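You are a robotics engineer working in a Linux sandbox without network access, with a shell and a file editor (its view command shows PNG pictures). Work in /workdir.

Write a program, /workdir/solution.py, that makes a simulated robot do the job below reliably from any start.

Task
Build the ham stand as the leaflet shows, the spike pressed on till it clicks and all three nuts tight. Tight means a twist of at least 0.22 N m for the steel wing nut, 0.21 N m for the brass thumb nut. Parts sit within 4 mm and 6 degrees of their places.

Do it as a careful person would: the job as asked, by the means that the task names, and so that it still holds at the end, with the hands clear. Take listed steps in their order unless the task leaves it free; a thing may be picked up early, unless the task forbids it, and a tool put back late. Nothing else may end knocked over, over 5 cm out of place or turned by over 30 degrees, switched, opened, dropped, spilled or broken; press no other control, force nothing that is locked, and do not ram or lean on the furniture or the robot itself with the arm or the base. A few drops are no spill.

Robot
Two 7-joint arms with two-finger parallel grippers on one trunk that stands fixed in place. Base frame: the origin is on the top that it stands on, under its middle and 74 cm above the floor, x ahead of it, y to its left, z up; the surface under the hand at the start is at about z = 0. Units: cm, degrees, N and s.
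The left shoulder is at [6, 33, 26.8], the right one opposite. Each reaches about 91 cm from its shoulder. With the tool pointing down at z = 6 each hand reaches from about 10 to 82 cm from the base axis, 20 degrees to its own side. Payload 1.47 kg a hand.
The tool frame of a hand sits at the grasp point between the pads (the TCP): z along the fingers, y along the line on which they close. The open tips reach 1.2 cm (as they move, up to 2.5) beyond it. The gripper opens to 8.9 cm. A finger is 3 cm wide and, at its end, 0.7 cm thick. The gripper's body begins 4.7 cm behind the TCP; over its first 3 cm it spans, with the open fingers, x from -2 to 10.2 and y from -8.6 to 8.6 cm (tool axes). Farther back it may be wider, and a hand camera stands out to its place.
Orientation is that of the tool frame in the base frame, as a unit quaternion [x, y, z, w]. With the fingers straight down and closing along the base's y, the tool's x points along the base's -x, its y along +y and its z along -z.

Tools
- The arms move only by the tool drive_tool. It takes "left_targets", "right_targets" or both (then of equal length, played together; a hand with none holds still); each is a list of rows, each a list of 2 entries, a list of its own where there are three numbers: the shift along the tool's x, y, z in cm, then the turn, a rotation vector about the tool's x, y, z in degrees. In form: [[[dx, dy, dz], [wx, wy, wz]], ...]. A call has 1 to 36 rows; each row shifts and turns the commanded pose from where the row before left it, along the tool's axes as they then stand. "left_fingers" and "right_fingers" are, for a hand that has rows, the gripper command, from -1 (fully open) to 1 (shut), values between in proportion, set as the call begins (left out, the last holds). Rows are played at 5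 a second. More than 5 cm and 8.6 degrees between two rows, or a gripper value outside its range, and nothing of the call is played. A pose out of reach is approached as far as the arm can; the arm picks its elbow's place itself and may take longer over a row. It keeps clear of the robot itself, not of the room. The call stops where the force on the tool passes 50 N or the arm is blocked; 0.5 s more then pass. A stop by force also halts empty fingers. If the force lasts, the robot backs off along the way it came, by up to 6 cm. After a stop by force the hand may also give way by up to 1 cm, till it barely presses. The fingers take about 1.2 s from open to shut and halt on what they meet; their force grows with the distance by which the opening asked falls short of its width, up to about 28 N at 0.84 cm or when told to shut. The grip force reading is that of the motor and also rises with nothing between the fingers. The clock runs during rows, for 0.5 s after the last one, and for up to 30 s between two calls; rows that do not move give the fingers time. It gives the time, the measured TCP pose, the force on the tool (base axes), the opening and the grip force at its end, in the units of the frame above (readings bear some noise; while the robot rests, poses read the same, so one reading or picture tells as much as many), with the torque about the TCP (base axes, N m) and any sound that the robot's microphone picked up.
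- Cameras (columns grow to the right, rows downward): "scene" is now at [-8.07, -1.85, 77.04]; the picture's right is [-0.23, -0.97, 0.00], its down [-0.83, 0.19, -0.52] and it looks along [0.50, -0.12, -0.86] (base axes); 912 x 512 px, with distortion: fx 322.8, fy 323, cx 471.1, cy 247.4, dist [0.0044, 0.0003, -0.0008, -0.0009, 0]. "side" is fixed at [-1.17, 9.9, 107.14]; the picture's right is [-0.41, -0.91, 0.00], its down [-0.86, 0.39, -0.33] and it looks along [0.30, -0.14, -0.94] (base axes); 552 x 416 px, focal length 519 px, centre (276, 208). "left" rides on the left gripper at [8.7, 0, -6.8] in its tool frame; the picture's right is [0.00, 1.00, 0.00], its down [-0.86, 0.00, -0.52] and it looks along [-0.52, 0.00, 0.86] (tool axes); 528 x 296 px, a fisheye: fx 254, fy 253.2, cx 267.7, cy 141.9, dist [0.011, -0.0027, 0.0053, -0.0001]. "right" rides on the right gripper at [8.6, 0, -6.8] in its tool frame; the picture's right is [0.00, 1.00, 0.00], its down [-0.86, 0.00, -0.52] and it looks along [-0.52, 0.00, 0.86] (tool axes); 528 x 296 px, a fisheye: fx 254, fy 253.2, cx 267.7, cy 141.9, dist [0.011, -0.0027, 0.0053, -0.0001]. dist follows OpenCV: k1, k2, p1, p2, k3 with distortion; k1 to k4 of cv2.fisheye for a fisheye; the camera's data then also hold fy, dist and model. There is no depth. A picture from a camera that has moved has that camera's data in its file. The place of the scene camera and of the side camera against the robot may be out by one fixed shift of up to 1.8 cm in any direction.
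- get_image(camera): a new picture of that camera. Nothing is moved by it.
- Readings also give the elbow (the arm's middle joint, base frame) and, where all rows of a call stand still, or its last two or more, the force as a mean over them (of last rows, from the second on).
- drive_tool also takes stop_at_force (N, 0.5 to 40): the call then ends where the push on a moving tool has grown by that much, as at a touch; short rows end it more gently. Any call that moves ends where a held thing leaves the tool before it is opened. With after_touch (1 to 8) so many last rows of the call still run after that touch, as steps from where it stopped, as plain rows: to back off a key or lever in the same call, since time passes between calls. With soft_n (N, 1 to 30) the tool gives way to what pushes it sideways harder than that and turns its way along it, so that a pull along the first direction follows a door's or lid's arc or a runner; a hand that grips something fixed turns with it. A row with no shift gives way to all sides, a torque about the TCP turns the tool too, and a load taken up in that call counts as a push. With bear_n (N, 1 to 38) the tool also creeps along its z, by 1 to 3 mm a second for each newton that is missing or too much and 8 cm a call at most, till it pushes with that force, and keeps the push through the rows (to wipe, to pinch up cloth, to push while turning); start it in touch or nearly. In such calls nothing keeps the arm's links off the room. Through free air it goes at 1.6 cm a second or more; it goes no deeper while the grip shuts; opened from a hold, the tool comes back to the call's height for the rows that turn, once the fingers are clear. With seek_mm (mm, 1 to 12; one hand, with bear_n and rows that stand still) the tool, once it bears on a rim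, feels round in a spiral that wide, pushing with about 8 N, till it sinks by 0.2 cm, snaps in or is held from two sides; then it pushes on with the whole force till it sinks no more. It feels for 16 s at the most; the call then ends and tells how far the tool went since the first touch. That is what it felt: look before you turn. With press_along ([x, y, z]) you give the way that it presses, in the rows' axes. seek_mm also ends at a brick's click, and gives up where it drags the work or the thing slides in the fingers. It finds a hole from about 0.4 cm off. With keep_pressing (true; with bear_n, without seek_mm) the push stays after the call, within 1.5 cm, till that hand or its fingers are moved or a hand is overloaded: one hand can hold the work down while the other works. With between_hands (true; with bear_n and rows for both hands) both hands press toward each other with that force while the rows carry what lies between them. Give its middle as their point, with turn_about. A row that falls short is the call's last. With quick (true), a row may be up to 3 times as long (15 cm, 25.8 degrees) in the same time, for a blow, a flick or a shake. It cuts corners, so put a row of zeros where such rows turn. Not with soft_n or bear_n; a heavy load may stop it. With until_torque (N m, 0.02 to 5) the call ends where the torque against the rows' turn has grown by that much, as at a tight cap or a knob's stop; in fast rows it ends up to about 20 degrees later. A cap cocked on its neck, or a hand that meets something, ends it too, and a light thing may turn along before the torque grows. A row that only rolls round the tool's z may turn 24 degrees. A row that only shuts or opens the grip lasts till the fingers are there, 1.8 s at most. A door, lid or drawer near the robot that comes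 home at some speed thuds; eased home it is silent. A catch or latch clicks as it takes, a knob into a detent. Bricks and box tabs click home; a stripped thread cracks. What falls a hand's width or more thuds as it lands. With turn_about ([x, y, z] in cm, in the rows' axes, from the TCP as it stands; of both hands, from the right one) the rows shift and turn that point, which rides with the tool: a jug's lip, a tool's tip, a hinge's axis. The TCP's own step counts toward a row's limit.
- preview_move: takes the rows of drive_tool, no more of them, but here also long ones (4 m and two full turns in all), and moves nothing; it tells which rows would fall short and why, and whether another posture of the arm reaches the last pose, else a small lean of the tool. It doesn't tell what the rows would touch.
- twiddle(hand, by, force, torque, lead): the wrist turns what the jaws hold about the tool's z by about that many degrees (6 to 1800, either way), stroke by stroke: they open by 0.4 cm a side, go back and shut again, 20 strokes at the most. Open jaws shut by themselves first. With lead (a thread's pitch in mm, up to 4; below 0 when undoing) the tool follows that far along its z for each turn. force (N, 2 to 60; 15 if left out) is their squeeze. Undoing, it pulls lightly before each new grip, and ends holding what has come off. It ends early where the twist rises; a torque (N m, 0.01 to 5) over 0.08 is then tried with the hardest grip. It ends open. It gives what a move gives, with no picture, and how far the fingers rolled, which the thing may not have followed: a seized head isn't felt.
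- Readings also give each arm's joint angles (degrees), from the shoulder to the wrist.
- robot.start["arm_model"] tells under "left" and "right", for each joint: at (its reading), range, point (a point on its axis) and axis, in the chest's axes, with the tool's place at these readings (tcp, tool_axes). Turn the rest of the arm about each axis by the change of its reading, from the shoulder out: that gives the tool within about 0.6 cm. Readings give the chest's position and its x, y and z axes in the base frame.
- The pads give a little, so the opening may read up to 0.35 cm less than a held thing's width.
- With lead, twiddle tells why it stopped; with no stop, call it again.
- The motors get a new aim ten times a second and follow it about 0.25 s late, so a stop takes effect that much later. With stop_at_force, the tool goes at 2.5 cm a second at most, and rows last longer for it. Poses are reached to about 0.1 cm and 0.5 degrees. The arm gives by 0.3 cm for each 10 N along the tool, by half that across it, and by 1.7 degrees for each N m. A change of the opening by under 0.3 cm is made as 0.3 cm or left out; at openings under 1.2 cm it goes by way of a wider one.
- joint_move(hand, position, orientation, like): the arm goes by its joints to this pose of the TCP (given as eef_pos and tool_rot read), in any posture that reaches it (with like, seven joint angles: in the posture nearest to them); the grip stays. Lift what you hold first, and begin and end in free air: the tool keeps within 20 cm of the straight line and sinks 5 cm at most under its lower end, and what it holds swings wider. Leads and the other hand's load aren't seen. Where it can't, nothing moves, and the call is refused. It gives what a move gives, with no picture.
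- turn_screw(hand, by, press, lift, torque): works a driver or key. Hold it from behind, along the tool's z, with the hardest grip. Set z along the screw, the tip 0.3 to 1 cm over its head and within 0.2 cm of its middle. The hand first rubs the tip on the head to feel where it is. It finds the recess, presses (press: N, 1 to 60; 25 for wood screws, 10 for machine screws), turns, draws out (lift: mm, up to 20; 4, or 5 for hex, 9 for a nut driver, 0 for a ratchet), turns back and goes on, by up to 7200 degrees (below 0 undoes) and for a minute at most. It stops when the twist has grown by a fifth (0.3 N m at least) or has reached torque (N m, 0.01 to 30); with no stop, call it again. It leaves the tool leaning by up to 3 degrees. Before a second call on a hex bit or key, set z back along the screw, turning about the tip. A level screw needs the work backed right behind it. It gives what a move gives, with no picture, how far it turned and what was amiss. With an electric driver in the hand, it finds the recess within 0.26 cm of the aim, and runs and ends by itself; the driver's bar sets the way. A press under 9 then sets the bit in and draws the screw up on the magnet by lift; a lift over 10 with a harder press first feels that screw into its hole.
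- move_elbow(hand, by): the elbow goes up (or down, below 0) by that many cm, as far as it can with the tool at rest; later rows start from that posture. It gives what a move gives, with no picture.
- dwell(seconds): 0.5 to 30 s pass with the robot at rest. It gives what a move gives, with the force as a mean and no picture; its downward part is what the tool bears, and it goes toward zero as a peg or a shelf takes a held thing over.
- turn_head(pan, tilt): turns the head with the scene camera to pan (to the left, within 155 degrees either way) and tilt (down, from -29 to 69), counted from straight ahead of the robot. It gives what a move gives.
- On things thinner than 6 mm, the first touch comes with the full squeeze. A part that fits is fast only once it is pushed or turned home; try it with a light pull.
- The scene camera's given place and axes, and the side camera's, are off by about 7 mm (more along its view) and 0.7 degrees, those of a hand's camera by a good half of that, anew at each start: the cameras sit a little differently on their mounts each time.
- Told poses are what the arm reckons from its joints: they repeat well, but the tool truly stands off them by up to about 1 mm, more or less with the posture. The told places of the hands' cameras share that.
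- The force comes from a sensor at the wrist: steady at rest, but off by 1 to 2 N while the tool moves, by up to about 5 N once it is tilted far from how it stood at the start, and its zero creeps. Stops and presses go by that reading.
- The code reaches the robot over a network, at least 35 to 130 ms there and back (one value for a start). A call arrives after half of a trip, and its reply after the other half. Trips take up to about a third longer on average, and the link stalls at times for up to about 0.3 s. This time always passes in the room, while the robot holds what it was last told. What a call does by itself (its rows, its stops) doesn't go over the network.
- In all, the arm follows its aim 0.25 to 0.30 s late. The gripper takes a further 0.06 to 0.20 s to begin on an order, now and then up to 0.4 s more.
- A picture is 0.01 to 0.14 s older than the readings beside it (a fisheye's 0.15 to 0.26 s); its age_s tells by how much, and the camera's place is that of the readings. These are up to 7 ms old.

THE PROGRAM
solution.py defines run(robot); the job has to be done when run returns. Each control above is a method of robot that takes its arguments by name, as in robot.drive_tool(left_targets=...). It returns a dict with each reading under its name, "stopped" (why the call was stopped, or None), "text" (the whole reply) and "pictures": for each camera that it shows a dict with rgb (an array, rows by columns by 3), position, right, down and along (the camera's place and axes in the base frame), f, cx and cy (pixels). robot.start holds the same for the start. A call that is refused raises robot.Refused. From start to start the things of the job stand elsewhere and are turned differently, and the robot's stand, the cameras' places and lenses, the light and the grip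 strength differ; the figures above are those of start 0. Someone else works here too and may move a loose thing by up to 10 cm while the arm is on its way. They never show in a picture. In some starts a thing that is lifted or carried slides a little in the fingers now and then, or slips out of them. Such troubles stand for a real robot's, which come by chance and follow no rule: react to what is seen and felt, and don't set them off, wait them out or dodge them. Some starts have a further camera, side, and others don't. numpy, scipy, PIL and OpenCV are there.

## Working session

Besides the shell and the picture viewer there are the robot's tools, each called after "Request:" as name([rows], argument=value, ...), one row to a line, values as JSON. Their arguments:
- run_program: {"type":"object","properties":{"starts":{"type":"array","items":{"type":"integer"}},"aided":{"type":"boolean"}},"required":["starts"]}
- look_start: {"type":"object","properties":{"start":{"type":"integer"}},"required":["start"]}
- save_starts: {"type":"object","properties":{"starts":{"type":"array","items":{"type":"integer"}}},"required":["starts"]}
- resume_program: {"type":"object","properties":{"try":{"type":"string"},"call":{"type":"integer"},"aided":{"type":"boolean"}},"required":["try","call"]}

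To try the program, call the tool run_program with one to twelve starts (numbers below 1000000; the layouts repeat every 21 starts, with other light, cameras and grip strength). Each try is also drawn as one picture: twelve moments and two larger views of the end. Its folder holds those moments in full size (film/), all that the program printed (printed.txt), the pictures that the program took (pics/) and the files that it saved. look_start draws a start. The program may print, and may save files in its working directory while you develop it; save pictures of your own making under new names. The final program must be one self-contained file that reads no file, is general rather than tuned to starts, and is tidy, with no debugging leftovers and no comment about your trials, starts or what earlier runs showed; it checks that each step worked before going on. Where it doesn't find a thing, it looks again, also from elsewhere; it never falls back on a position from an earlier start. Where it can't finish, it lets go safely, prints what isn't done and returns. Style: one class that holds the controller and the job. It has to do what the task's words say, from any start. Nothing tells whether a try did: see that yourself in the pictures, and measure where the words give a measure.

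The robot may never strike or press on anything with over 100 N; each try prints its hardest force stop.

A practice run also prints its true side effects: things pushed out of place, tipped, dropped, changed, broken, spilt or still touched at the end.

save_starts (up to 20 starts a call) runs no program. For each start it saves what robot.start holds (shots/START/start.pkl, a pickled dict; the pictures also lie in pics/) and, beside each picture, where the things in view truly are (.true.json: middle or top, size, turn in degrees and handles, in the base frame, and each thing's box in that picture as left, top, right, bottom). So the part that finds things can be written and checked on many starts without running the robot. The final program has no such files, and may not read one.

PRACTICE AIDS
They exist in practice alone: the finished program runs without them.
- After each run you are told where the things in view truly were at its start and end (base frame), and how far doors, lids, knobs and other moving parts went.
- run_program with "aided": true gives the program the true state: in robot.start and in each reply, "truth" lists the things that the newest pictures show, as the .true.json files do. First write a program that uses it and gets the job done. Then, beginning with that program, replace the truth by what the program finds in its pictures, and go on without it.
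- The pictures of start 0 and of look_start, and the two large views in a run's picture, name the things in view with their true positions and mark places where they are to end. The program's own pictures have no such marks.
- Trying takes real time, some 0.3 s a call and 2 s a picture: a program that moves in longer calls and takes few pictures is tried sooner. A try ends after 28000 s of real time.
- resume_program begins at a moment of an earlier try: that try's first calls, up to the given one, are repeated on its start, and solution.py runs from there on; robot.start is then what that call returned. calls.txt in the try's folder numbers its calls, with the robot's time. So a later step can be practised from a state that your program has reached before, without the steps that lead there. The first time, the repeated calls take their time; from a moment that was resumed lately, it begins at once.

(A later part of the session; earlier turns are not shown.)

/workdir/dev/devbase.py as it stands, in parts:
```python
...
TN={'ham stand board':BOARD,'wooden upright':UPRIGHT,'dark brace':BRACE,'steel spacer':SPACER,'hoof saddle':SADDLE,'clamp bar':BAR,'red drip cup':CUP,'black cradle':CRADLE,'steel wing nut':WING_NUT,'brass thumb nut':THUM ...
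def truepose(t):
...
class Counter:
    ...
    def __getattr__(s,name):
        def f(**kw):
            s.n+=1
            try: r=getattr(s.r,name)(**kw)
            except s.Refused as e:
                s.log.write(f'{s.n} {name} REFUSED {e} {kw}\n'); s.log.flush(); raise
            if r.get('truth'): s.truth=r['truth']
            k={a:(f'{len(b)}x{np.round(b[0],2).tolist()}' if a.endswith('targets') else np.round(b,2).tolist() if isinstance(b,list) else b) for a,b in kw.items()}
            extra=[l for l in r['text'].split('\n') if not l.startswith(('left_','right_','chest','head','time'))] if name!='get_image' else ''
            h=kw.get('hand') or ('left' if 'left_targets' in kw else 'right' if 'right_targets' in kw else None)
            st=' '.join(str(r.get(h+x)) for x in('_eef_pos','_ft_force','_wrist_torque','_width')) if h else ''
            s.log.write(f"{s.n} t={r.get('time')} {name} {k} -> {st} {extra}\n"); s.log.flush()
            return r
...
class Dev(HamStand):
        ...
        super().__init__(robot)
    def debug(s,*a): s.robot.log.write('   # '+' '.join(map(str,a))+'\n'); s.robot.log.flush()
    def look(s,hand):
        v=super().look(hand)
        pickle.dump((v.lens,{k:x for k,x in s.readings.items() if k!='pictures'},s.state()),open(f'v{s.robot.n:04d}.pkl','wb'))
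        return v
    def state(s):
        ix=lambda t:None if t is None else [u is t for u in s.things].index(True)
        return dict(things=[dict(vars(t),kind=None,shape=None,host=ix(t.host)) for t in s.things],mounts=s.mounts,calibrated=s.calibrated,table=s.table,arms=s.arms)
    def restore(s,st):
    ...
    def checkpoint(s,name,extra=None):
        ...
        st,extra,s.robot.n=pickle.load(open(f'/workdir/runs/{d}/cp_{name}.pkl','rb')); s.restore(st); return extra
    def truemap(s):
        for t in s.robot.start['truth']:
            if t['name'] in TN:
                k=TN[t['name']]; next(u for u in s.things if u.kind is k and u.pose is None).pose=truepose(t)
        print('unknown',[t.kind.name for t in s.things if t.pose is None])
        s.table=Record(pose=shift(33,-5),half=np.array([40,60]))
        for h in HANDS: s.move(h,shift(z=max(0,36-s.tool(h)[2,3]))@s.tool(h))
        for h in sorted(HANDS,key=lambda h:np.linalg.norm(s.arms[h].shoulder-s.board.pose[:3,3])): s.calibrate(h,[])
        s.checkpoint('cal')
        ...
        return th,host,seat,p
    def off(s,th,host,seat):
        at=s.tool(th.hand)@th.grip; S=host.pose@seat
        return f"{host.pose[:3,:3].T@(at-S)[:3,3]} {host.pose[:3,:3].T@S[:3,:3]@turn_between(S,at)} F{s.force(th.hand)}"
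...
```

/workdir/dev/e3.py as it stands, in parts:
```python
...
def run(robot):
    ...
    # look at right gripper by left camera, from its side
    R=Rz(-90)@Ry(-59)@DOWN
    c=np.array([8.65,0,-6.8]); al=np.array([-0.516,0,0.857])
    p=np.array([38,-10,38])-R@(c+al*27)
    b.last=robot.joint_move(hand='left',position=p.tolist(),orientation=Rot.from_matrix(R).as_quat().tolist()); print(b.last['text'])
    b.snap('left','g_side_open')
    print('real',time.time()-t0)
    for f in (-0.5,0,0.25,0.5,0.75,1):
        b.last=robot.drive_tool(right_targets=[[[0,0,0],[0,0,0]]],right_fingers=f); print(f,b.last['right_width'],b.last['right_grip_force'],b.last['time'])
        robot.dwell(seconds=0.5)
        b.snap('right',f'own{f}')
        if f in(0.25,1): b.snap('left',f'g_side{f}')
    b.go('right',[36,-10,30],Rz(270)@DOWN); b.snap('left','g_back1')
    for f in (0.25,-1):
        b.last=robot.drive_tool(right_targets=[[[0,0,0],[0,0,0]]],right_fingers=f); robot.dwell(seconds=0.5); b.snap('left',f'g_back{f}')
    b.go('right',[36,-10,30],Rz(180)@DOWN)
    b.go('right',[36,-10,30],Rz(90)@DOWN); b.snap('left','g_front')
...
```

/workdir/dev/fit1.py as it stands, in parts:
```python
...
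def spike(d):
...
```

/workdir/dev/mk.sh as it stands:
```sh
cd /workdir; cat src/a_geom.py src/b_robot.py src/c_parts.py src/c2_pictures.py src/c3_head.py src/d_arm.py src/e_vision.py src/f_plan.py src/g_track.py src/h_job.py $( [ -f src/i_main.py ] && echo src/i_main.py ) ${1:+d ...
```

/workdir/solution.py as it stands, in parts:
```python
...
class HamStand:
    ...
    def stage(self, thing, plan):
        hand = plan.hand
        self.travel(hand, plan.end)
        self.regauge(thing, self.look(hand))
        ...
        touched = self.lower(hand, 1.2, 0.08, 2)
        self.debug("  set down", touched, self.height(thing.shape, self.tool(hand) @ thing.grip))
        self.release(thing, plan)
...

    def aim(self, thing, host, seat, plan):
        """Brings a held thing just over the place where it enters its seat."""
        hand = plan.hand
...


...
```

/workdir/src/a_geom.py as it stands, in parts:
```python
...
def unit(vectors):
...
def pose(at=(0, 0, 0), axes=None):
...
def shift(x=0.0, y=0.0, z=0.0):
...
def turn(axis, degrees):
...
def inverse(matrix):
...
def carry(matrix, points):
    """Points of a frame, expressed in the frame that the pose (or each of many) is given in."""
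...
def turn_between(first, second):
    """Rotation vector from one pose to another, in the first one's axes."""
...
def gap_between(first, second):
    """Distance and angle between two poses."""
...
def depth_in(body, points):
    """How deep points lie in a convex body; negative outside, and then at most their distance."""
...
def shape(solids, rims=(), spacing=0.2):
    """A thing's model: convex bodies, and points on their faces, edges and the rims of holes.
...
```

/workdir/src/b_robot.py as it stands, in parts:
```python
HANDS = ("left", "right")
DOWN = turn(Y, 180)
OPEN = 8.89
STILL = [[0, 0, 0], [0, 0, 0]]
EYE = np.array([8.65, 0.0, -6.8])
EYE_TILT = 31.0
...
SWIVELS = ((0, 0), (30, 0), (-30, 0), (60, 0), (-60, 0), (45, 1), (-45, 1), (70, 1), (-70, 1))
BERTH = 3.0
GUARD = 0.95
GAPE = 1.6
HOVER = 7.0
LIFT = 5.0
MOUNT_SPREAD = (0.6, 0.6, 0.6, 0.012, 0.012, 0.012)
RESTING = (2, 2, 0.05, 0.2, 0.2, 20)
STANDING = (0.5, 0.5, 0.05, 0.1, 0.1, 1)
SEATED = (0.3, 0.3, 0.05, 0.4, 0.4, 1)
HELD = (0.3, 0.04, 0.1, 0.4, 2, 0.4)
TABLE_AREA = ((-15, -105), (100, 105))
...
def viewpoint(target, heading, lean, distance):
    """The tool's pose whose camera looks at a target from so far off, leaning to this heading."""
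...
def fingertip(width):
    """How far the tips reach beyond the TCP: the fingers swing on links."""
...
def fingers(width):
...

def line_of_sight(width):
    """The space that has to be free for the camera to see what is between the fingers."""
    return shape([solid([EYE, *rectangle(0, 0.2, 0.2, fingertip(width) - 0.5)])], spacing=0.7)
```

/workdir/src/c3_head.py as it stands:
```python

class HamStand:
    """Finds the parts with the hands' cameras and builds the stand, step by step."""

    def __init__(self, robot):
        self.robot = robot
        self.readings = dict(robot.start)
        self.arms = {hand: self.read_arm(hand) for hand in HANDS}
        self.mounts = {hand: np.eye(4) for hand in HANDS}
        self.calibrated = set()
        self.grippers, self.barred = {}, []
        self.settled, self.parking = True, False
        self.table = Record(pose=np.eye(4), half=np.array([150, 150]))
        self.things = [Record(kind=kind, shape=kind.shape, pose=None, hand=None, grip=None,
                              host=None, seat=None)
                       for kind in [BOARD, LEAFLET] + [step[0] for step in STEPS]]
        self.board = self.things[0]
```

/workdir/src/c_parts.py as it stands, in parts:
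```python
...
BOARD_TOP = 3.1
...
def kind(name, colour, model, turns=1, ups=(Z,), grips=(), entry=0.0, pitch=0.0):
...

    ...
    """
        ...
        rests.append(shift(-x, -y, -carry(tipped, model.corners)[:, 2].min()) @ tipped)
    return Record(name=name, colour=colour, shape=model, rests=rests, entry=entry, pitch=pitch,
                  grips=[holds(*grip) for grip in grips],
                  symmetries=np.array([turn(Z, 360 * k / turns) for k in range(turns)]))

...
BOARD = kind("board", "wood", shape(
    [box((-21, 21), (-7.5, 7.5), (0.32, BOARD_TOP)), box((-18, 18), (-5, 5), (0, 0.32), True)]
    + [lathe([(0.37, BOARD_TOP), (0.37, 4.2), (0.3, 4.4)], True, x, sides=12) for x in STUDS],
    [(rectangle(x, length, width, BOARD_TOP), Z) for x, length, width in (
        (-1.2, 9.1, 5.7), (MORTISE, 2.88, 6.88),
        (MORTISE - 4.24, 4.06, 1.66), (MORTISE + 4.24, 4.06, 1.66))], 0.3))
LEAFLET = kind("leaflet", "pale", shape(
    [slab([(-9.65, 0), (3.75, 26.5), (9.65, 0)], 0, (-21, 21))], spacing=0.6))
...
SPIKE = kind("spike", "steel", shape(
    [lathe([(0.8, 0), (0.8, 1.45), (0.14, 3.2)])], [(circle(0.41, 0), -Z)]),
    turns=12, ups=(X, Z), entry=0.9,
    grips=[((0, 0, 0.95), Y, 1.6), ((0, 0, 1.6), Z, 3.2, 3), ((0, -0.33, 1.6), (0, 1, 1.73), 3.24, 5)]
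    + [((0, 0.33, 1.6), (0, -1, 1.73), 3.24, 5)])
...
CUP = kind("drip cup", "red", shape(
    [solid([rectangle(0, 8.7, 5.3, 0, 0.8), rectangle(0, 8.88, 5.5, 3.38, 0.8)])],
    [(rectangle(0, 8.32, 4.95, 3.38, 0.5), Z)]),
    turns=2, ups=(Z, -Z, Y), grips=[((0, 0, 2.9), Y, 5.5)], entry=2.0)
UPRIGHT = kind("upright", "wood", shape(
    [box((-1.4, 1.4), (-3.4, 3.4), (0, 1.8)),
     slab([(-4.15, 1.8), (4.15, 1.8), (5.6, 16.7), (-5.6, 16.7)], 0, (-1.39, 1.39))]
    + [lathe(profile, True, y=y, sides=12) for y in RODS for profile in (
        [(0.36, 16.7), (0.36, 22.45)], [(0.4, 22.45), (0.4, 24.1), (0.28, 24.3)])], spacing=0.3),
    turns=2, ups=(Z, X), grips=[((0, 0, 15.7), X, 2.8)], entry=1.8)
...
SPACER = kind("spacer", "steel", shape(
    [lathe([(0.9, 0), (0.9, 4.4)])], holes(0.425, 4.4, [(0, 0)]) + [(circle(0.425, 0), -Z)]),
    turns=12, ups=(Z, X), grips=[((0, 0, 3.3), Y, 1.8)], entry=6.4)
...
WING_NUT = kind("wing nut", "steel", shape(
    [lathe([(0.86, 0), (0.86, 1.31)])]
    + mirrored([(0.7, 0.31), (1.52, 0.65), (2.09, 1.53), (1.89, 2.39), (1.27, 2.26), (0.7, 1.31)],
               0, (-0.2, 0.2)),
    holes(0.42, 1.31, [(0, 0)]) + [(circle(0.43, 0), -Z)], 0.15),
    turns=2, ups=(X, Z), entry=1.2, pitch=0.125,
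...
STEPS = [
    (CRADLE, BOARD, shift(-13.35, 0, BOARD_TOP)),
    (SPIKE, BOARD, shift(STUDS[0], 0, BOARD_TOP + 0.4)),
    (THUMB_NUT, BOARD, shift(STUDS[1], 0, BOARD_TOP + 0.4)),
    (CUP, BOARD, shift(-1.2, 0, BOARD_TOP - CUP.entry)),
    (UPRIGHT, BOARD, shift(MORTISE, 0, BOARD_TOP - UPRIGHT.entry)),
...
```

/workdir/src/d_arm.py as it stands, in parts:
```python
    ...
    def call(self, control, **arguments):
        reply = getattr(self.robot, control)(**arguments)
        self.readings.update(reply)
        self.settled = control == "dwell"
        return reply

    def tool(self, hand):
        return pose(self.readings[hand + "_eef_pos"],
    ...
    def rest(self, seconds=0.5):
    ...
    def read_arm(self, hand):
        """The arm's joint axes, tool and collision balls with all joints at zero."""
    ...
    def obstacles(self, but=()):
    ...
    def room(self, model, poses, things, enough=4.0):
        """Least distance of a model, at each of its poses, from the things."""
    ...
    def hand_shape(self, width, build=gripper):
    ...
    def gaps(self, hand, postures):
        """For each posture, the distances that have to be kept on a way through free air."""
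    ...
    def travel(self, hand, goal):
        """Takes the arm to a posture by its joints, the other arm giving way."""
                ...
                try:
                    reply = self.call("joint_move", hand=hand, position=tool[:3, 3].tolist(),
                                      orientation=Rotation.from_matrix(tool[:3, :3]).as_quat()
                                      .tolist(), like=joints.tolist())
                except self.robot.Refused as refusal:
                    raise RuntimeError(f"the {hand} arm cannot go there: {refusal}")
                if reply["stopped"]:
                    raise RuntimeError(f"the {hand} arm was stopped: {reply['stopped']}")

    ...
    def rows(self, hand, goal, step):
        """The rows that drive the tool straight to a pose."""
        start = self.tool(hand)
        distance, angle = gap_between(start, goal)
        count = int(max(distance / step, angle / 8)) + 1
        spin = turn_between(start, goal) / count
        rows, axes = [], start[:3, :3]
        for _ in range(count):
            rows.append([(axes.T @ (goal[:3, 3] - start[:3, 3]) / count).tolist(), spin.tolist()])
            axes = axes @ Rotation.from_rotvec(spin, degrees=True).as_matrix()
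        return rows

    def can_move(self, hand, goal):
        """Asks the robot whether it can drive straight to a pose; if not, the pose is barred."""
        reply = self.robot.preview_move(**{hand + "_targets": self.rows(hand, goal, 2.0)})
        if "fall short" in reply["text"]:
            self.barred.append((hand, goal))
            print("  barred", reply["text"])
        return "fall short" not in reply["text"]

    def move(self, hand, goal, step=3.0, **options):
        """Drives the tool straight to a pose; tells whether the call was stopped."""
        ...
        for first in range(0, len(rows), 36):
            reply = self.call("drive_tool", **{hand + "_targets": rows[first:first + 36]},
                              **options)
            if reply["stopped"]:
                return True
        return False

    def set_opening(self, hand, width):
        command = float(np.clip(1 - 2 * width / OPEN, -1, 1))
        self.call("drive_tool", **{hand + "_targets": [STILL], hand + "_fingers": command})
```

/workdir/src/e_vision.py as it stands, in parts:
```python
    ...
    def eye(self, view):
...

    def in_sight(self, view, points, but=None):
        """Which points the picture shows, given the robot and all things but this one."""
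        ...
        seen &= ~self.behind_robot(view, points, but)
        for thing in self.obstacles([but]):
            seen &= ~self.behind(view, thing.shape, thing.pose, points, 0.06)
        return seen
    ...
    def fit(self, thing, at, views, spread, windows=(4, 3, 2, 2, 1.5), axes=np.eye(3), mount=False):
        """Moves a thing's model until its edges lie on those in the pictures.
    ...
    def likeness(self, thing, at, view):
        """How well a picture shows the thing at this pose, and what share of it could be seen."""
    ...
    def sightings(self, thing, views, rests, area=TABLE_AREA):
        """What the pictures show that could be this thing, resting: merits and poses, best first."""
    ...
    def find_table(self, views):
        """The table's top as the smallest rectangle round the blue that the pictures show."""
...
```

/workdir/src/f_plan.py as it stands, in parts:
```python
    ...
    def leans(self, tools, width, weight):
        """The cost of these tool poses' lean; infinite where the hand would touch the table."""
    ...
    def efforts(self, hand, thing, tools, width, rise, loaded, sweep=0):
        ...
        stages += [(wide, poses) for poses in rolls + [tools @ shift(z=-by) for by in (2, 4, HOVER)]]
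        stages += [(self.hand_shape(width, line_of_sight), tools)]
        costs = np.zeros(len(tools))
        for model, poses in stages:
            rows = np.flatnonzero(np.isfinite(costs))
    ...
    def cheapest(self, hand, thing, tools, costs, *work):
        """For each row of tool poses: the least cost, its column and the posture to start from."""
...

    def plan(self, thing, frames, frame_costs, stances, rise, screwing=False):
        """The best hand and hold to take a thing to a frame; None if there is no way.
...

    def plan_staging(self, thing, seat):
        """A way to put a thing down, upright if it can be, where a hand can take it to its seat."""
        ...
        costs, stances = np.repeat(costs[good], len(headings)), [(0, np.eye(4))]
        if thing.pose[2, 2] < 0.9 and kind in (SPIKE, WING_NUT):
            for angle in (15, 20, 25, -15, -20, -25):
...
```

```bash
cd /workdir && python3 - <<'E'
def sub(f,*pairs):
    s=open(f).read()
    for a,b in zip(pairs[::2],pairs[1::2]):
        assert a in s,(f,a)
        s=s.replace(a,b)
    open(f,'w').write(s)
sub('src/d_arm.py',
'''        self.settled = control == "dwell"
        return reply
''','''        self.settled = control == "dwell"
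        self.clicked |= "heard: snap" in reply["text"]
        return reply
''',
'''        count = int(max(distance / step, angle / 8)) + 1
        spin = turn_between(start, goal) / count
        rows, axes = [], start[:3, :3]
        for _ in range(count):
            rows.append([(axes.T @ (goal[:3, 3] - start[:3, 3]) / count).tolist(), spin.tolist()])
''','''        count = int(max(distance / step, angle / 8)) + 1
        way = np.round(goal[:3, 3] - start[:3, 3], 1) / count
        spin = turn_between(start, goal) / count * (angle > FINEST_TURN)
        rows, axes = [], start[:3, :3]
        for _ in range(count):
            rows.append([(axes.T @ way).tolist(), spin.tolist()])
''',
'''"""The rows that drive the tool straight to a pose."""''','''"""The rows that drive the tool straight to a pose, in the whole mm that the arm takes."""''',
'''    def can_move(self, hand, goal):
        """Asks the robot whether it can drive straight to a pose; if not, the pose is barred."""
        reply = self.robot.preview_move(**{hand + "_targets": self.rows(hand, goal, 2.0)})
        if "fall short" in reply["text"]:
            self.barred.append((hand, goal))
            print("  barred", reply["text"])
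        return "fall short" not in reply["text"]
''','''    def approach(self, hand, posture, tool):
        """Goes to a posture from which the tool can drive on to a pose; else that pose is barred."""
        self.barred.append((hand, tool))
        self.travel(hand, posture)
        preview = self.robot.preview_move(**{hand + "_targets": self.rows(hand, tool, 2.0)})
        if "fall short" in preview["text"]:
            raise RuntimeError(f"the {hand} hand cannot reach in there")
        self.barred.pop()
''',
'''            reply = self.call("drive_tool", **{hand + "_targets": rows[first:first + 36]},
                              **options)
            if reply["stopped"]:
                return True
        return False

    def set_opening(self, hand, width):
        command = float(np.clip(1 - 2 * width / OPEN, -1, 1))
        self.call("drive_tool", **{hand + "_targets": [STILL], hand + "_fingers": command})
''','''            if self.drive(hand, rows[first:first + 36], **options):
                return True
        return False

    def drive(self, hand, rows, **options):
        return self.call("drive_tool", **{hand + "_targets": rows}, **options)["stopped"]

    def lift(self, hand, by, step=1.0, **options):
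        return self.move(hand, shift(z=by) @ self.tool(hand), step, **options)

    def set_opening(self, hand, width):
        self.drive(hand, [STILL], **{hand + "_fingers": max(1 - 2 * width / OPEN, -1.0)})
''',
'''        reply = getattr(self.robot, control)(**arguments)
''','''        try:
            reply = getattr(self.robot, control)(**arguments)
        except self.robot.Refused as refusal:
            raise RuntimeError(f"{control} was refused: {refusal}")
''',
'''                try:
                    reply = self.call("joint_move", hand=hand, position=tool[:3, 3].tolist(),
                                      orientation=Rotation.from_matrix(tool[:3, :3]).as_quat()
                                      .tolist(), like=joints.tolist())
                except self.robot.Refused as refusal:
                    raise RuntimeError(f"the {hand} arm cannot go there: {refusal}")
''','''                reply = self.call("joint_move", hand=hand, position=tool[:3, 3].tolist(),
                                  orientation=Rotation.from_matrix(tool[:3, :3]).as_quat().tolist(),
                                  like=joints.tolist())
''')
sub('src/b_robot.py','BERTH = 3.0\n','FINEST_TURN = 0.45\nBERTH = 3.0\n','HELD = (','TWIST = 0.3\nHELD = (')
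sub('src/e_vision.py',
'''        for thing in self.obstacles([but]):
            seen &=''','''        for thing in self.known(but):
            seen &=''',
'''        for thing in self.obstacles([but]):
            shade =''','''        for thing in self.known(but):
            shade =''',
'''    def in_sight(self''','''    def known(self, but):
        return [thing for thing in self.obstacles([but]) if thing.sure]

    def in_sight(self''')
sub('src/c_parts.py','''    return Record(name=name, colour=colour, shape=model, rests=rests, entry=entry, pitch=pitch,
''','''    return Record(name=name, colour=colour, shape=model, rests=rests, entry=entry, pitch=pitch,
                  round=turns > 10,
''')
open('src/c3_head.py','w').write('''

class HamStand:
    """Finds the parts with the hands' cameras and builds the stand, step by step.

    A thing has a pose (where it is or was last; sure, if it has been seen there). While it is held
    it has a hand and a grip, its pose in the tool frame. Once mounted it has a host and a seat,
    its pose in the host's frame. Whatever goes amiss raises a RuntimeError and is tried again.
    """

    def __init__(self, robot):
        self.robot = robot
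        self.readings = dict(robot.start)
        self.arms = {hand: self.read_arm(hand) for hand in HANDS}
        self.mounts = {hand: np.eye(4) for hand in HANDS}
        self.calibrated = set()
        self.grippers, self.barred = {}, []
        self.settled, self.parking, self.clicked = True, False, False
        self.table = Record(pose=np.eye(4), half=np.array([150, 150]))
        self.things = [Record(kind=kind, shape=kind.shape, pose=None, sure=False, hand=None,
                              grip=None, plan=None, host=None, seat=None, done=False)
                       for kind in [BOARD, LEAFLET] + [step[0] for step in STEPS]]
        self.board = self.things[0]
''')
s=open('src/f_plan.py').read()
a=s.index('    def plan(self, thing'); b=s.index('    def plan_staging')
s=s[:a]+'''    def pickups(self, hand, thing, grip, chosen):
        """For some holds of a grip: the cost of taking the thing so, the pose and the posture."""
        tools = grip.tools[chosen]
        if thing.hand:
            return np.full(len(tools), 0 if hand == thing.hand else np.inf), tools, tools
        picks = (thing.pose @ thing.kind.symmetries) @ tools[:, None]
        free = self.room(self.hand_shape(min(grip.width + GAPE, OPEN)), thing.pose @ tools,
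                         [thing], 0.4) > 0.3
        costs = np.where(free[:, None], self.leans(picks, grip.width, 1 / 30), np.inf)
        costs, column, starts = self.cheapest(hand, thing, picks, costs, grip.width, LIFT, False)
        return costs, picks[np.arange(len(tools)), column], starts

    def plan(self, thing, frames, frame_costs, stances, rise, plumb=False):
        """The best hand and hold to take a thing to a frame; None if there is no way.

        The frames differ only in place and heading. A stance is a cost and a pose in such a frame.
        A plumb hold has the tool's z on the thing's own.
        """
        best, kind = Record(cost=np.inf), thing.kind
        grips = kind.grips[:1 if plumb else None]
        if thing.hand:
            grips = [Record(tools=inverse(thing.grip)[None], costs=np.zeros(1),
                            width=thing.plan.width)]
        for grip in grips:
            askew = (np.abs(grip.tools[:, :2, 2:]) > (0.06, 0.3)).any(axis=(1, 2))
            own = np.array([np.where(plumb & askew, np.inf, grip.costs + cost + self.leans(
                frames[0] @ stance @ grip.tools, grip.width, 1 / 30)) for cost, stance in stances])
            picks = (thing.pose @ kind.symmetries) @ grip.tools[:, None]
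            guesses = (own + (0 if thing.hand else self.leans(picks, grip.width, 1 / 30)
                              .min(axis=1))).ravel()
            order = np.argsort(guesses)[:np.isfinite(guesses).sum()]
            for batch in np.split(order, [12, 36, 84, 180, 372, 756, 1200])[:-1]:
                if not len(batch) or guesses[batch[0]] + frame_costs.min() + 0.7 > best.cost:
                    break
                stance, hold = np.divmod(batch, len(grip.tools))
                goals = frames @ np.array([stances[k][1] for k in stance])[:, None]
                for hand in HANDS:
                    costs, picks, starts = self.pickups(hand, thing, grip, hold)
                    costs, frame, ends = self.cheapest(
                        hand, thing, goals @ grip.tools[hold][:, None],
                        (costs + own[stance, hold])[:, None] + frame_costs,
                        grip.width, rise, True, 90 * (plumb and kind.pitch > 0))
                    k = costs.argmin()
                    if costs[k] < best.cost:
                        best = Record(cost=costs[k], hand=hand, start=starts[k], pick=picks[k],
                                      end=ends[k], goal=goals[k, frame[k]],
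                                      tool=grip.tools[hold[k]], width=grip.width)
        return best if np.isfinite(best.cost) else None

    def plan_seating(self, thing, seat):
        kind = thing.kind
        turns = SPACER.symmetries if kind.pitch else kind.symmetries
        return self.plan(thing, seat @ turns, np.zeros(len(turns)), [(0, np.eye(4))],
                         kind.entry + 2.5, kind.pitch > 0 or kind is SPIKE)

'''+s[b:]
open('src/f_plan.py','w').write(s)
sub('src/f_plan.py',
'''        stages += [(self.hand_shape(width, line_of_sight), tools)]
        costs = np.zeros(len(tools))
''','''        stages += [(self.hand_shape(SWEEP), poses) for poses in rolls if sweep]
        sight = carry(tools, np.linspace(EYE, (0, 0, 0), 14))
        costs = np.zeros(len(tools))
        for other in things:
            local = carry(inverse(other.pose), sight)
            for body in (body for body in other.shape.solids if not body.odd):
                costs[(depth_in(body, local) > 0).any(axis=1)] = 5
''',
'''        if thing.pose[2, 2] < 0.9 and kind in (SPIKE, WING_NUT):''','''        if thing.pose[2, 2] < 0.9 and kind in (SPIKE, WING_NUT):''')
s=open('src/b_robot.py').read()
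s=s[:s.index('\n\ndef line_of_sight')]
s=s.replace('HOVER = 7.0\n','SWEEP = 5.0\nHOVER = 7.0\n')
open('src/b_robot.py','w').write(s)
E
cat > src/g_track.py <<'E'

    # ------------------------------------------------------------- keeping track

    def note(self, thing, at):
        """Notes where a thing is; what sits on it goes along."""
        thing.pose = at
        for other in self.things:
            if other.host is thing:
                self.note(other, at @ other.seat)

    def lose(self, thing, why):
        """Marks a thing as one to look for, and breaks off what is being done."""
        thing.sure = False
        if thing.kind is not UPRIGHT or not thing.done:
            thing.host = None
        raise RuntimeError(f"the {thing.kind.name} {why}")

    def confirm(self, thing, view, spread):
        """Fits a thing to a picture near its noted pose; tells whether it is there."""
        if thing.kind.round and abs(thing.pose[2, 2]) > 0.9:
            spread = (*spread[:5], 0.1)
        at, edges = self.fit(thing, thing.pose, [view], spread, (8, 6, 4, 3, 2, 1.5))
        self.debug("confirm", thing.kind.name, f"{edges:.2f}", np.array(self.likeness(thing, at, view)), (at - thing.pose)[:3, 3], turn_between(thing.pose, at))  # DBG
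        if edges < (0.25 if thing.kind is SPIKE else 0.42):
            return False
        self.note(thing, at)
        return True

    def regauge(self, thing):
        """Measures how a held thing sits between the fingers, also where it has slid or swung."""
        hand = thing.hand
        view = self.look(hand)
        if self.width(hand) < 0.15 or self.readings[hand + "_grip_force"] < 8:
            thing.pose = pose(view.tool[:3, 3] * (1, 1, 0)) @ thing.kind.rests[0]
            thing.hand = None
            self.lose(thing, "has left the fingers")
        axes, pad = view.tool[:3, :3], shift(z=fingertip(self.width(hand)) - 0.7)
        at, edges = self.fit(thing, view.tool @ thing.grip, [view], HELD, (6, 4, 3, 2, 1.5), axes)
        down = unit(axes.T @ -Z * (1, 0, 1))
        best = edges + 0.08
        for slide in np.arange(0, 2.2, 0.3) if edges < 0.85 else ():
            for swing in (0, 6, -6, 13, -13, 22, -22, 33, -33, 46, -46, 60, -60):
                moved = pose(slide * down) @ pad @ turn(Y, swing) @ inverse(pad) @ thing.grip
                trial, found = self.fit(thing, view.tool @ moved, [view], HELD, (6, 3, 1.5), axes)
                if found - abs(swing) / 600 > best:
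                    at, edges, best = trial, found, found - abs(swing) / 600
        self.debug("held", thing.kind.name, f"{edges:.2f}", np.array(self.likeness(thing, at, view)), (inverse(view.tool) @ at - thing.grip)[:3, 3], thing.grip[:3, :3] @ turn_between(thing.grip, inverse(view.tool) @ at))  # DBG
        thing.sure = edges > 0.4
        if thing.sure:
            thing.grip = inverse(view.tool) @ at
        return view

    def views_from(self, hand, tools, most):
        """Pictures from up to so many of the tool poses, of those that the hand can well reach."""
        if not self.load(hand) and self.width(hand) < OPEN - 0.5:
            self.set_opening(hand, OPEN)
        joints, costs = self.postures(hand, np.array(tools)[:, None])
        chosen = [k for k in np.flatnonzero(costs < 4)
                  if self.gaps(hand, joints[k, None])[3:].min() > BERTH][:most]
        views, postures = [], list(joints[chosen])
        while postures:
            postures.sort(key=lambda posture: np.abs(posture - self.joints(hand)).sum())
            try:
                self.travel(hand, postures.pop(0))
            except RuntimeError:
                continue
            views.append(self.look(hand))
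        return views

    def overview(self, hand, height):
        """Pictures of the table all round an arm, from above everything on it."""
        foot = self.arms[hand].shoulder * (1, 1, 0)
        tools = [pose(foot) @ turn(Z, heading) @ shift(reach, 0, height) @ turn(Z, 180)
                 @ turn(Y, EYE_TILT + lean) @ DOWN @ pose(-EYE)
                 for heading, reach, lean in ((-62, 34, -12), (-22, 58, 0), (0, 34, -12),
                                              (22, 58, 0), (62, 34, -12))]
        return self.views_from(hand, tools, len(tools))

    def nearest_hands(self, place):
        return sorted(HANDS, key=lambda hand: np.linalg.norm(self.arms[hand].shoulder - place)
                      + 25 * bool(self.load(hand)))

    def calibrate(self, hand, earlier):
        """Finds how the camera sits on its hand, from pictures of the board from all round."""
        board = self.board
        near = carry(inverse(board.pose), self.arms[hand].shoulder[None])[0, 0]
        target = carry(board.pose, np.array([[np.clip(near / 3, -10, 10), 0, BOARD_TOP]]))[0]
        tools = [viewpoint(target, heading + 30 * k, lean, distance)
                 for k, (lean, distance) in enumerate([(10, 29), (31, 27), (45, 33), (25, 38)])
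                 for heading in (0, 120, 240)]
        views = self.views_from(hand, tools, 6) + earlier
        spread, trials = (0.08, 0.08, 0.01, 0.05, 0.05, 0.2), []
        starts = [board.pose]
        if not self.calibrated:
            spread, starts = (1, 1, 0.01, 0.05, 0.05, 2), [board.pose, board.pose @ turn(Z, 180)]
        for at in starts:
            self.mounts[hand] = np.eye(4)
            for windows in ((14, 10, 7, 5, 3), (3, 2, 2, 1.5)):
                at, edges = self.fit(board, at, views, spread, windows, mount=True)
            trials.append((edges, at, self.mounts[hand]))
        self.debug("calibrated", hand, len(views), [round(trial[0], 2) for trial in trials])  # DBG
        edges, at, self.mounts[hand] = max(trials, key=lambda trial: trial[0])
        if edges < 0.7:
            self.mounts[hand] = np.eye(4)
            self.lose(board, "is not where it seemed to be")
        if not self.calibrated:
            self.note(board, at)
        self.calibrated.add(hand)
        for view in views:
            view.shades.clear()
        return views

    def identify(self, things, views, least, area=TABLE_AREA, fallen=False):
        """Shares out what the pictures show among things; with this merit a sighting is sure."""
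        kinds = {thing.kind.name: thing for thing in things}
        found = [(merit, name, at) for name, thing in kinds.items() for merit, at in
                 self.sightings(thing, views, thing.kind.rests[:None if fallen else 1], area)]
        things, placed = list(things), self.known(None)
        for merit, name, at in sorted(found, key=lambda sighting: -sighting[0]):
            thing = next((thing for thing in things if thing.kind.name == name), None)
            if thing and self.room(thing.shape, at[None], placed, 0)[0] > -0.25:
                self.debug("found", name, f"{merit:.2f}", at[:3, 3], at[2, 2].round(1))  # DBG
                things = [other for other in things if other is not thing]
                placed.append(thing)
                self.note(thing, at)
                thing.sure = merit > least

    def inspect(self, thing):
        """Looks closely for a thing round the place where it is thought to be."""
        place = carry(thing.pose, thing.shape.middle[None])[0]
        distance, views = 23 + 1.3 * thing.shape.radius, []
        for hand in self.nearest_hands(place):
            tools = [viewpoint(place, heading + 60 * k, lean, distance + farther)
                     for k, (lean, farther) in enumerate([(35, 0), (20, 0), (20, 8), (35, 16)])
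                     for heading in (0, 120, 240)]
            views += self.views_from(hand, tools, 3 - len(views)) if len(views) < 2 else []
        if views:
            self.identify([thing], views, 0.55, (place[:2] - 15, place[:2] + 15), True)

    def missing(self):
        return [thing for thing in self.things if not (thing.sure or thing.hand)]

    def survey(self):
        """Finds the table and what is on it, and learns on the way how the cameras sit."""
        for hand in HANDS:
            self.lift(hand, max(40 - self.tool(hand)[2, 3], 0), 3.0)
        views = {hand: self.overview(hand, 46) for hand in HANDS}
        self.find_table(sum(views.values(), []))
        for kind in (BOARD, LEAFLET, UPRIGHT):
            self.identify([thing for thing in self.missing() if thing.kind is kind],
                          sum(views.values(), []), 0.3)
        if self.board.pose is None:
            raise RuntimeError("the board is not to be seen")
        for hand in self.nearest_hands(self.board.pose[:3, 3]):
            views[hand] = self.calibrate(hand, views[hand])
        for steel in (False, True):
            self.identify([thing for thing in self.missing()
                           if (thing.kind.colour == "steel") == steel], sum(views.values(), []), 0.55)

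    def search(self):
        """Finds again whatever is missing: near its last place, else anywhere on the table."""
        for height in (None, 40, 46):
            if height and self.missing():
                views = [view for hand in HANDS for view in self.overview(hand, height)]
                self.identify(self.missing(), views, 0.7, fallen=True)
            for thing in self.missing():
                if thing.pose is not None:
                    self.inspect(thing)
E
cat > src/h_job.py <<'E'

    # ------------------------------------------------------------------ handling

    def take(self, thing):
        """Grips and lifts a thing, looking on the way down whether it is still there."""
        plan, hand = thing.plan, thing.plan.hand
        self.set_opening(hand, plan.width + GAPE)
        self.approach(hand, plan.start, plan.pick)
        thing.pose = plan.pick @ inverse(plan.tool)
        for back, step in ((3, 2.0), (0, 0.5)):
            if not self.confirm(thing, self.look(hand), RESTING):
                self.lose(thing, "is no longer where it was")
            tool = thing.pose @ plan.tool @ shift(z=-back)
            if self.move(hand, tool, step, stop_at_force=6):
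                self.barred.append((hand, tool))
                self.lose(thing, "could not be reached: the fingers met something")
        self.set_opening(hand, plan.width - 0.3 if thing.kind is CUP else 0)
        self.debug("gripped", self.width(hand), plan.width, self.readings[hand + "_grip_force"], self.force(hand))  # DBG
        if abs(self.width(hand) - plan.width) > 0.4 or self.readings[hand + "_grip_force"] < 8:
            self.lose(thing, "is not between the fingers as it should be")
        thing.hand, thing.grip = hand, inverse(plan.tool)
        self.lift(hand, LIFT)
        self.regauge(thing)

    def held_pose(self, thing):
        return self.tool(thing.hand) @ thing.grip

    def bring(self, thing, goal, step=0.5):
        """Moves a held thing to a pose; a turn too fine for the arm is left out."""
        at = self.held_pose(thing)
        if gap_between(at, goal)[1] < FINEST_TURN:
            goal = pose(goal[:3, 3], at[:3, :3])
        return self.move(thing.hand, goal @ inverse(thing.grip), step, stop_at_force=8)

    def release(self, thing):
        hand = thing.hand
        thing.pose, thing.hand = self.held_pose(thing), None
        self.set_opening(hand, thing.plan.width + GAPE)
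        self.move(hand, self.tool(hand) @ shift(z=-HOVER), 1.5)

    def stage(self, thing):
        """Sets a held thing down on the table."""
        plan, hand = thing.plan, thing.hand
        self.approach(hand, plan.end, plan.goal @ plan.tool)
        self.regauge(thing)
        if thing.sure:
            self.bring(thing, shift(z=0.7) @ plan.goal, 1.0)
        self.lift(hand, -1.2 if thing.sure else -LIFT - 1, 0.1, stop_at_force=2)
        self.debug("set down", self.height(thing.shape, self.held_pose(thing)))  # DBG
        self.release(thing)
        if plan.goal[2, 2] > 0.8:
            heading = np.degrees(np.arctan2(-thing.pose[0, 1], thing.pose[1, 1]))
            thing.pose = pose(thing.pose[:3, 3] * (1, 1, 0)) @ turn(Z, heading)
        thing.sure = self.confirm(thing, self.look(hand), RESTING)

    def check_host(self, host, view):
        if not self.confirm(host, view, STANDING if host is self.board else SEATED):
            self.lose(self.board, "is no longer where it was")

    def aim(self, thing, host, seat):
        """Brings a held thing just over the place where it enters its seat."""
        for gap in (1.0, 0.6):
            self.check_host(host, self.regauge(thing))
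            if not thing.sure or gap_between(thing.grip, inverse(thing.plan.tool))[1] > 6:
                raise RuntimeError(f"the {thing.kind.name} has shifted in the fingers")
            self.bring(thing, shift(z=thing.kind.entry + gap) @ host.pose @ seat)
        self.bring(thing, shift(z=thing.kind.entry + 0.3) @ host.pose @ seat)

    def sink(self, thing, seat, force):
        """Lowers a held thing till it bears with this force, giving way to what guides it."""
        hand = thing.hand
        for _ in range(4):
            before = self.held_pose(thing)[2, 3]
            rows = int(np.clip(10 + 3.2 * (before - seat[2, 3]), 10, 36))
            self.drive(hand, [STILL] * rows, bear_n=force, soft_n=2,
                       press_along=(-self.tool(hand)[2, :3]).tolist())
            now = self.held_pose(thing)[2, 3]
            if now < seat[2, 3] + 0.12 or now > before - 0.1:
                return

    def insert(self, thing, host):
        """Puts a held thing into its seat, a nut onto its thread; if it sticks, aims a bit aside."""
        plan, hand, kind = thing.plan, thing.hand, thing.kind
        seat = inverse(host.pose) @ plan.goal
        self.approach(hand, plan.end, plan.goal @ plan.tool)
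        if kind.pitch:
            seat = seat @ turn(Z, 90)
            self.drive(hand, [[[0, 0, 0], [0, 0, -22.5]]] * 4)
        for k, radius in enumerate((0, 0, 0.1, 0.1, 0.1, 0.18, 0.18, 0.18)):
            self.aim(thing, host, seat @ turn(Z, 130 * k) @ shift(radius) @ turn(Z, -130 * k))
            self.debug("aimed", self.off(thing, host, seat))  # DBG
            if kind.pitch:
                self.lift(hand, -1.0, 0.08, stop_at_force=3)
            else:
                self.sink(thing, host.pose @ seat, 5 if k == 0 else 8)
            self.debug("sunk", self.off(thing, host, seat))  # DBG
            self.check_host(host, self.regauge(thing))
            self.debug("seen", self.off(thing, host, seat))  # DBG
            x, y, z = (inverse(host.pose @ seat) @ self.held_pose(thing))[:3, 3]
            if thing.sure and np.hypot(x, y) < 0.3 and z < (
                    kind.entry - 0.03 if kind.pitch else 0.45 if kind is SPIKE else 0.25):
                thing.host, thing.seat = host, seat
                return
            self.lift(hand, kind.entry + 1.5 - z)
        thing.sure = False
        raise RuntimeError(f"the {kind.name} does not go onto its seat")

    def press(self, spike):
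        """Pushes on the spike's tip with the shut fingers until it clicks."""
        plan, hand = spike.plan, spike.plan.hand
        self.set_opening(hand, 0)
        over = shift(z=3.2 + 0.8) @ spike.pose @ pose(axes=plan.tool[:3, :3]) @ shift(z=-fingertip(0))
        self.move(hand, over, 1.0, stop_at_force=6)
        self.check_host(spike.host, self.look(hand))
        over[:2, 3] = spike.pose[:2, 3]
        self.move(hand, over)
        if not self.lift(hand, -1.1, 0.1, stop_at_force=3):
            self.lose(spike, "is not on its stud")
        for force in (12, 12, 12, 38):
            if not self.clicked:
                self.lift(hand, -1.6 * force / 38 - 0.3, 0.06, stop_at_force=force)
                self.debug("press", (self.tool(hand) @ shift(z=fingertip(0)) - spike.pose)[:3, 3], self.force(hand), self.clicked)  # DBG
        self.lift(hand, LIFT)
        if not self.clicked:
            raise RuntimeError("the spike has not clicked")

    def screw(self, nut):
        """Runs a nut down in half turns, letting go between them, until it is tight."""
        plan, hand, host = nut.plan, nut.plan.hand, nut.host
        start = inverse(host.pose) @ self.tool(hand)
        nut.pose, nut.hand = self.held_pose(nut), None
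        gap = (nut.pose - host.pose @ nut.seat)[2, 3]
        for stroke in range(34):
            local = inverse(self.tool(hand)) @ nut.pose
            if stroke and gap > 0.3:
                stopped = self.drive(hand, [[[0, 0, 0], [0, 0, 22.5]]] * 8, until_torque=TWIST)
            else:
                stopped = self.drive(hand, [[[0, 0, 0], (-6 * local[:3, 2]).tolist()]] * 30,
                                     until_torque=TWIST, turn_about=local[:3, 3].tolist())
            self.debug("stroke", stroke, round(gap, 2), stopped, self.readings[hand + "_wrist_torque"], self.force(hand), self.width(hand))  # DBG
            if stopped:
                self.rest()  # DBG
                self.debug("  rest", self.readings[hand + "_wrist_torque"], turn_between(host.pose @ start, self.tool(hand)))  # DBG
                for twist in (0.3, 0.3, 0.4):  # DBG
                    stopped = self.drive(hand, [[[0, 0, 0], [0, 0, 1.5]]] * 20, until_torque=twist)  # DBG
                    self.debug("  again", stopped, self.readings[hand + "_wrist_torque"], turn_between(host.pose @ start, self.tool(hand)))  # DBG
                self.set_opening(hand, SWEEP)
                self.lift(hand, HOVER)
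                return
            self.set_opening(hand, SWEEP)
            self.drive(hand, [[[0, 0, 0], [0, 0, -22.5]]] * 8)
            view = self.look(hand)
            self.check_host(host, view)
            gap -= nut.kind.pitch / 2
            nut.pose = shift(z=gap) @ host.pose @ nut.seat
            if not self.confirm(nut, view, (0.03, 0.03, 0.1, 0.2, 0.2, 10)):
                self.lose(nut, "has come off its thread")
            gap = (nut.pose - host.pose @ nut.seat)[2, 3]
            self.move(hand, shift(z=gap) @ host.pose @ nut.seat @ shift(z=plan.tool[2, 3])
                      @ pose(axes=(inverse(nut.seat) @ start)[:3, :3]))
            self.set_opening(hand, 0)
        raise RuntimeError(f"the {nut.kind.name} does not get tight")

    def recover(self):
        """Draws the hands out into free air: a loaded one upwards, an empty one along its fingers."""
        for hand in HANDS:
            load = self.load(hand)
            if not load:
                self.set_opening(hand, self.width(hand) + GAPE)
            for _ in range(4):
                if self.gaps(hand, self.joints(hand)[None])[3:].min() < BERTH:
                    tool = self.tool(hand)
                    self.move(hand, shift(z=3) @ tool if load else tool @ shift(z=-3), 1.0)
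            if load:
                self.regauge(load)

    # ------------------------------------------------------------------- the job

    def choose(self, kind, seat):
        """The part to go on with: one that is in hand or half mounted, else the nearest."""
        parts = [thing for thing in self.things if thing.kind is kind and not thing.done
                 and (thing.sure or thing.hand)]
        if not parts:
            raise RuntimeError(f"no {kind.name} is to be seen")
        return min(parts, key=lambda thing: (not (thing.hand or thing.host), thing.pose[2, 2] < 0.9,
                                             np.linalg.norm((thing.pose - seat)[:3, 3])))

    def advance(self, kind, host_kind, seat):
        """Does what a step of the leaflet needs next; tells whether the step is then done."""
        self.search()
        host = next(thing for thing in self.things if thing.kind is host_kind)
        thing = self.choose(kind, host.pose @ seat)
        standing = thing.sure and (thing.hand or thing.pose[2, 2] > 0.9)
        seating = self.plan_seating(thing, host.pose @ seat) if standing else None
        plan = seating or self.plan_staging(thing, host.pose @ seat)
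        if not plan:
            self.barred.clear()
            raise RuntimeError(f"no hand can move the {kind.name}")
        thing.plan = plan
        self.debug("plan", kind.name, plan.hand, bool(seating), round(plan.cost, 1), plan.width, plan.goal[:3, 3])  # DBG
        if not thing.hand:
            self.take(thing)
        if not seating:
            self.stage(thing)
            return False
        self.clicked = False
        self.insert(thing, host)
        self.checkpoint(f"in{sum(t.done for t in self.things)}")  # DBG
        if kind.pitch:
            self.screw(thing)
        else:
            self.release(thing)
        self.note(thing, host.pose @ thing.seat)
        if kind is SPIKE:
            self.press(thing)
        elif not self.confirm(thing, self.look(plan.hand), SEATED):
            self.debug("NOT CONFIRMED")  # DBG
        thing.done = True
        return True

    def persist(self, action, *arguments):
        """Repeats an action until it tells that it is done, setting things right after setbacks."""
        for _ in range(10):
            try:
                if action(*arguments):
                    return
            except RuntimeError as setback:
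                print(f"Setback: {setback}.")
                self.debug("SETBACK", setback)  # DBG
                try:
                    self.recover()
                except RuntimeError as loss:
                    print(f"Setback: {loss}.")
        raise RuntimeError("too many setbacks")

    def build(self):
        self.survey()
        self.report()  # DBG
        for number, step in enumerate(STEPS):
            self.persist(self.advance, *step)
            self.checkpoint(f"done{number}")  # DBG
E
python3 - <<'E'
s=open('/workdir/dev/devbase.py').read()
s=s.replace("vars(t),kind=None,shape=None,host=ix(t.host))","vars(t),kind=None,shape=None,host=ix(t.host))")
a=s.index("    def truemap(s):"); b=s.index("    def off(s")
s=s[:a]+'''    def report(s):
        s.checkpoint('survey'); tr=[t for t in (s.robot.start.get('truth') or []) if t['name'] in TN]; out=[]
        pickle.dump(tr,open('truth.pkl','wb'))
        for th in s.things:
            if th.pose is None: out.append('NONE '+th.kind.name); continue
            e=min([(np.linalg.norm(carry(th.pose,th.shape.middle[None])-carry(truepose(t),th.shape.middle[None])),min(gap_between(th.pose,truepose(t)@q)[1] for q in th.kind.symmetries)) for t in tr if TN[t['name']] is th.kind],default=(0,0))
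            if not th.sure or e[0]>.7 or (e[1]>14 and not th.kind.round): out.append(f"{th.kind.name}{'' if th.sure else '?'} {e[0]:.1f} {e[1]:.0f}")
        if out: print('survey:',', '.join(out))
'''+s[b:]
s=s.replace("s.robot.log.write('   # '","s.robot.log.write('   # '")
s=s.replace("            if r.get('truth'): s.truth=r['truth']\n","            if r.get('truth'): s.truth=r['truth']\n")
s=s.replace("for l in r['text'].split('\\n') if not l.startswith(('left_','right_','chest','head','time'))]","for l in [l.split('; the commanded')[0] for l in r['text'].split('\\n')] if not l.startswith(('left_','right_','chest','head','time','left joints allow','right joints allow'))]")
s=s.replace("pickle.dump((v.lens,{k:x for k,x in s.readings.items() if k!='pictures'},s.state())","pickle.dump((v.lens,{k:x for k,x in s.readings.items() if k!='pictures'},dict(s.state(),truth=s.robot.truth))")
open('/workdir/dev/devbase.py','w').write(s)
E
cat > dev/x1.py <<'E'
def run(robot):
    j=Dev(robot)
    try: j.build()
    except Exception as e:
        import traceback; print('EXC',traceback.format_exc()[-400:])
    print('done',sum(t.done for t in j.things))
E
bash dev/mk.sh x1.py; df -h /workdir | tail -1; du -sh runs
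```

```text
/dev/vda        252G  2.5G   79G   4% /
1005M	runs
```

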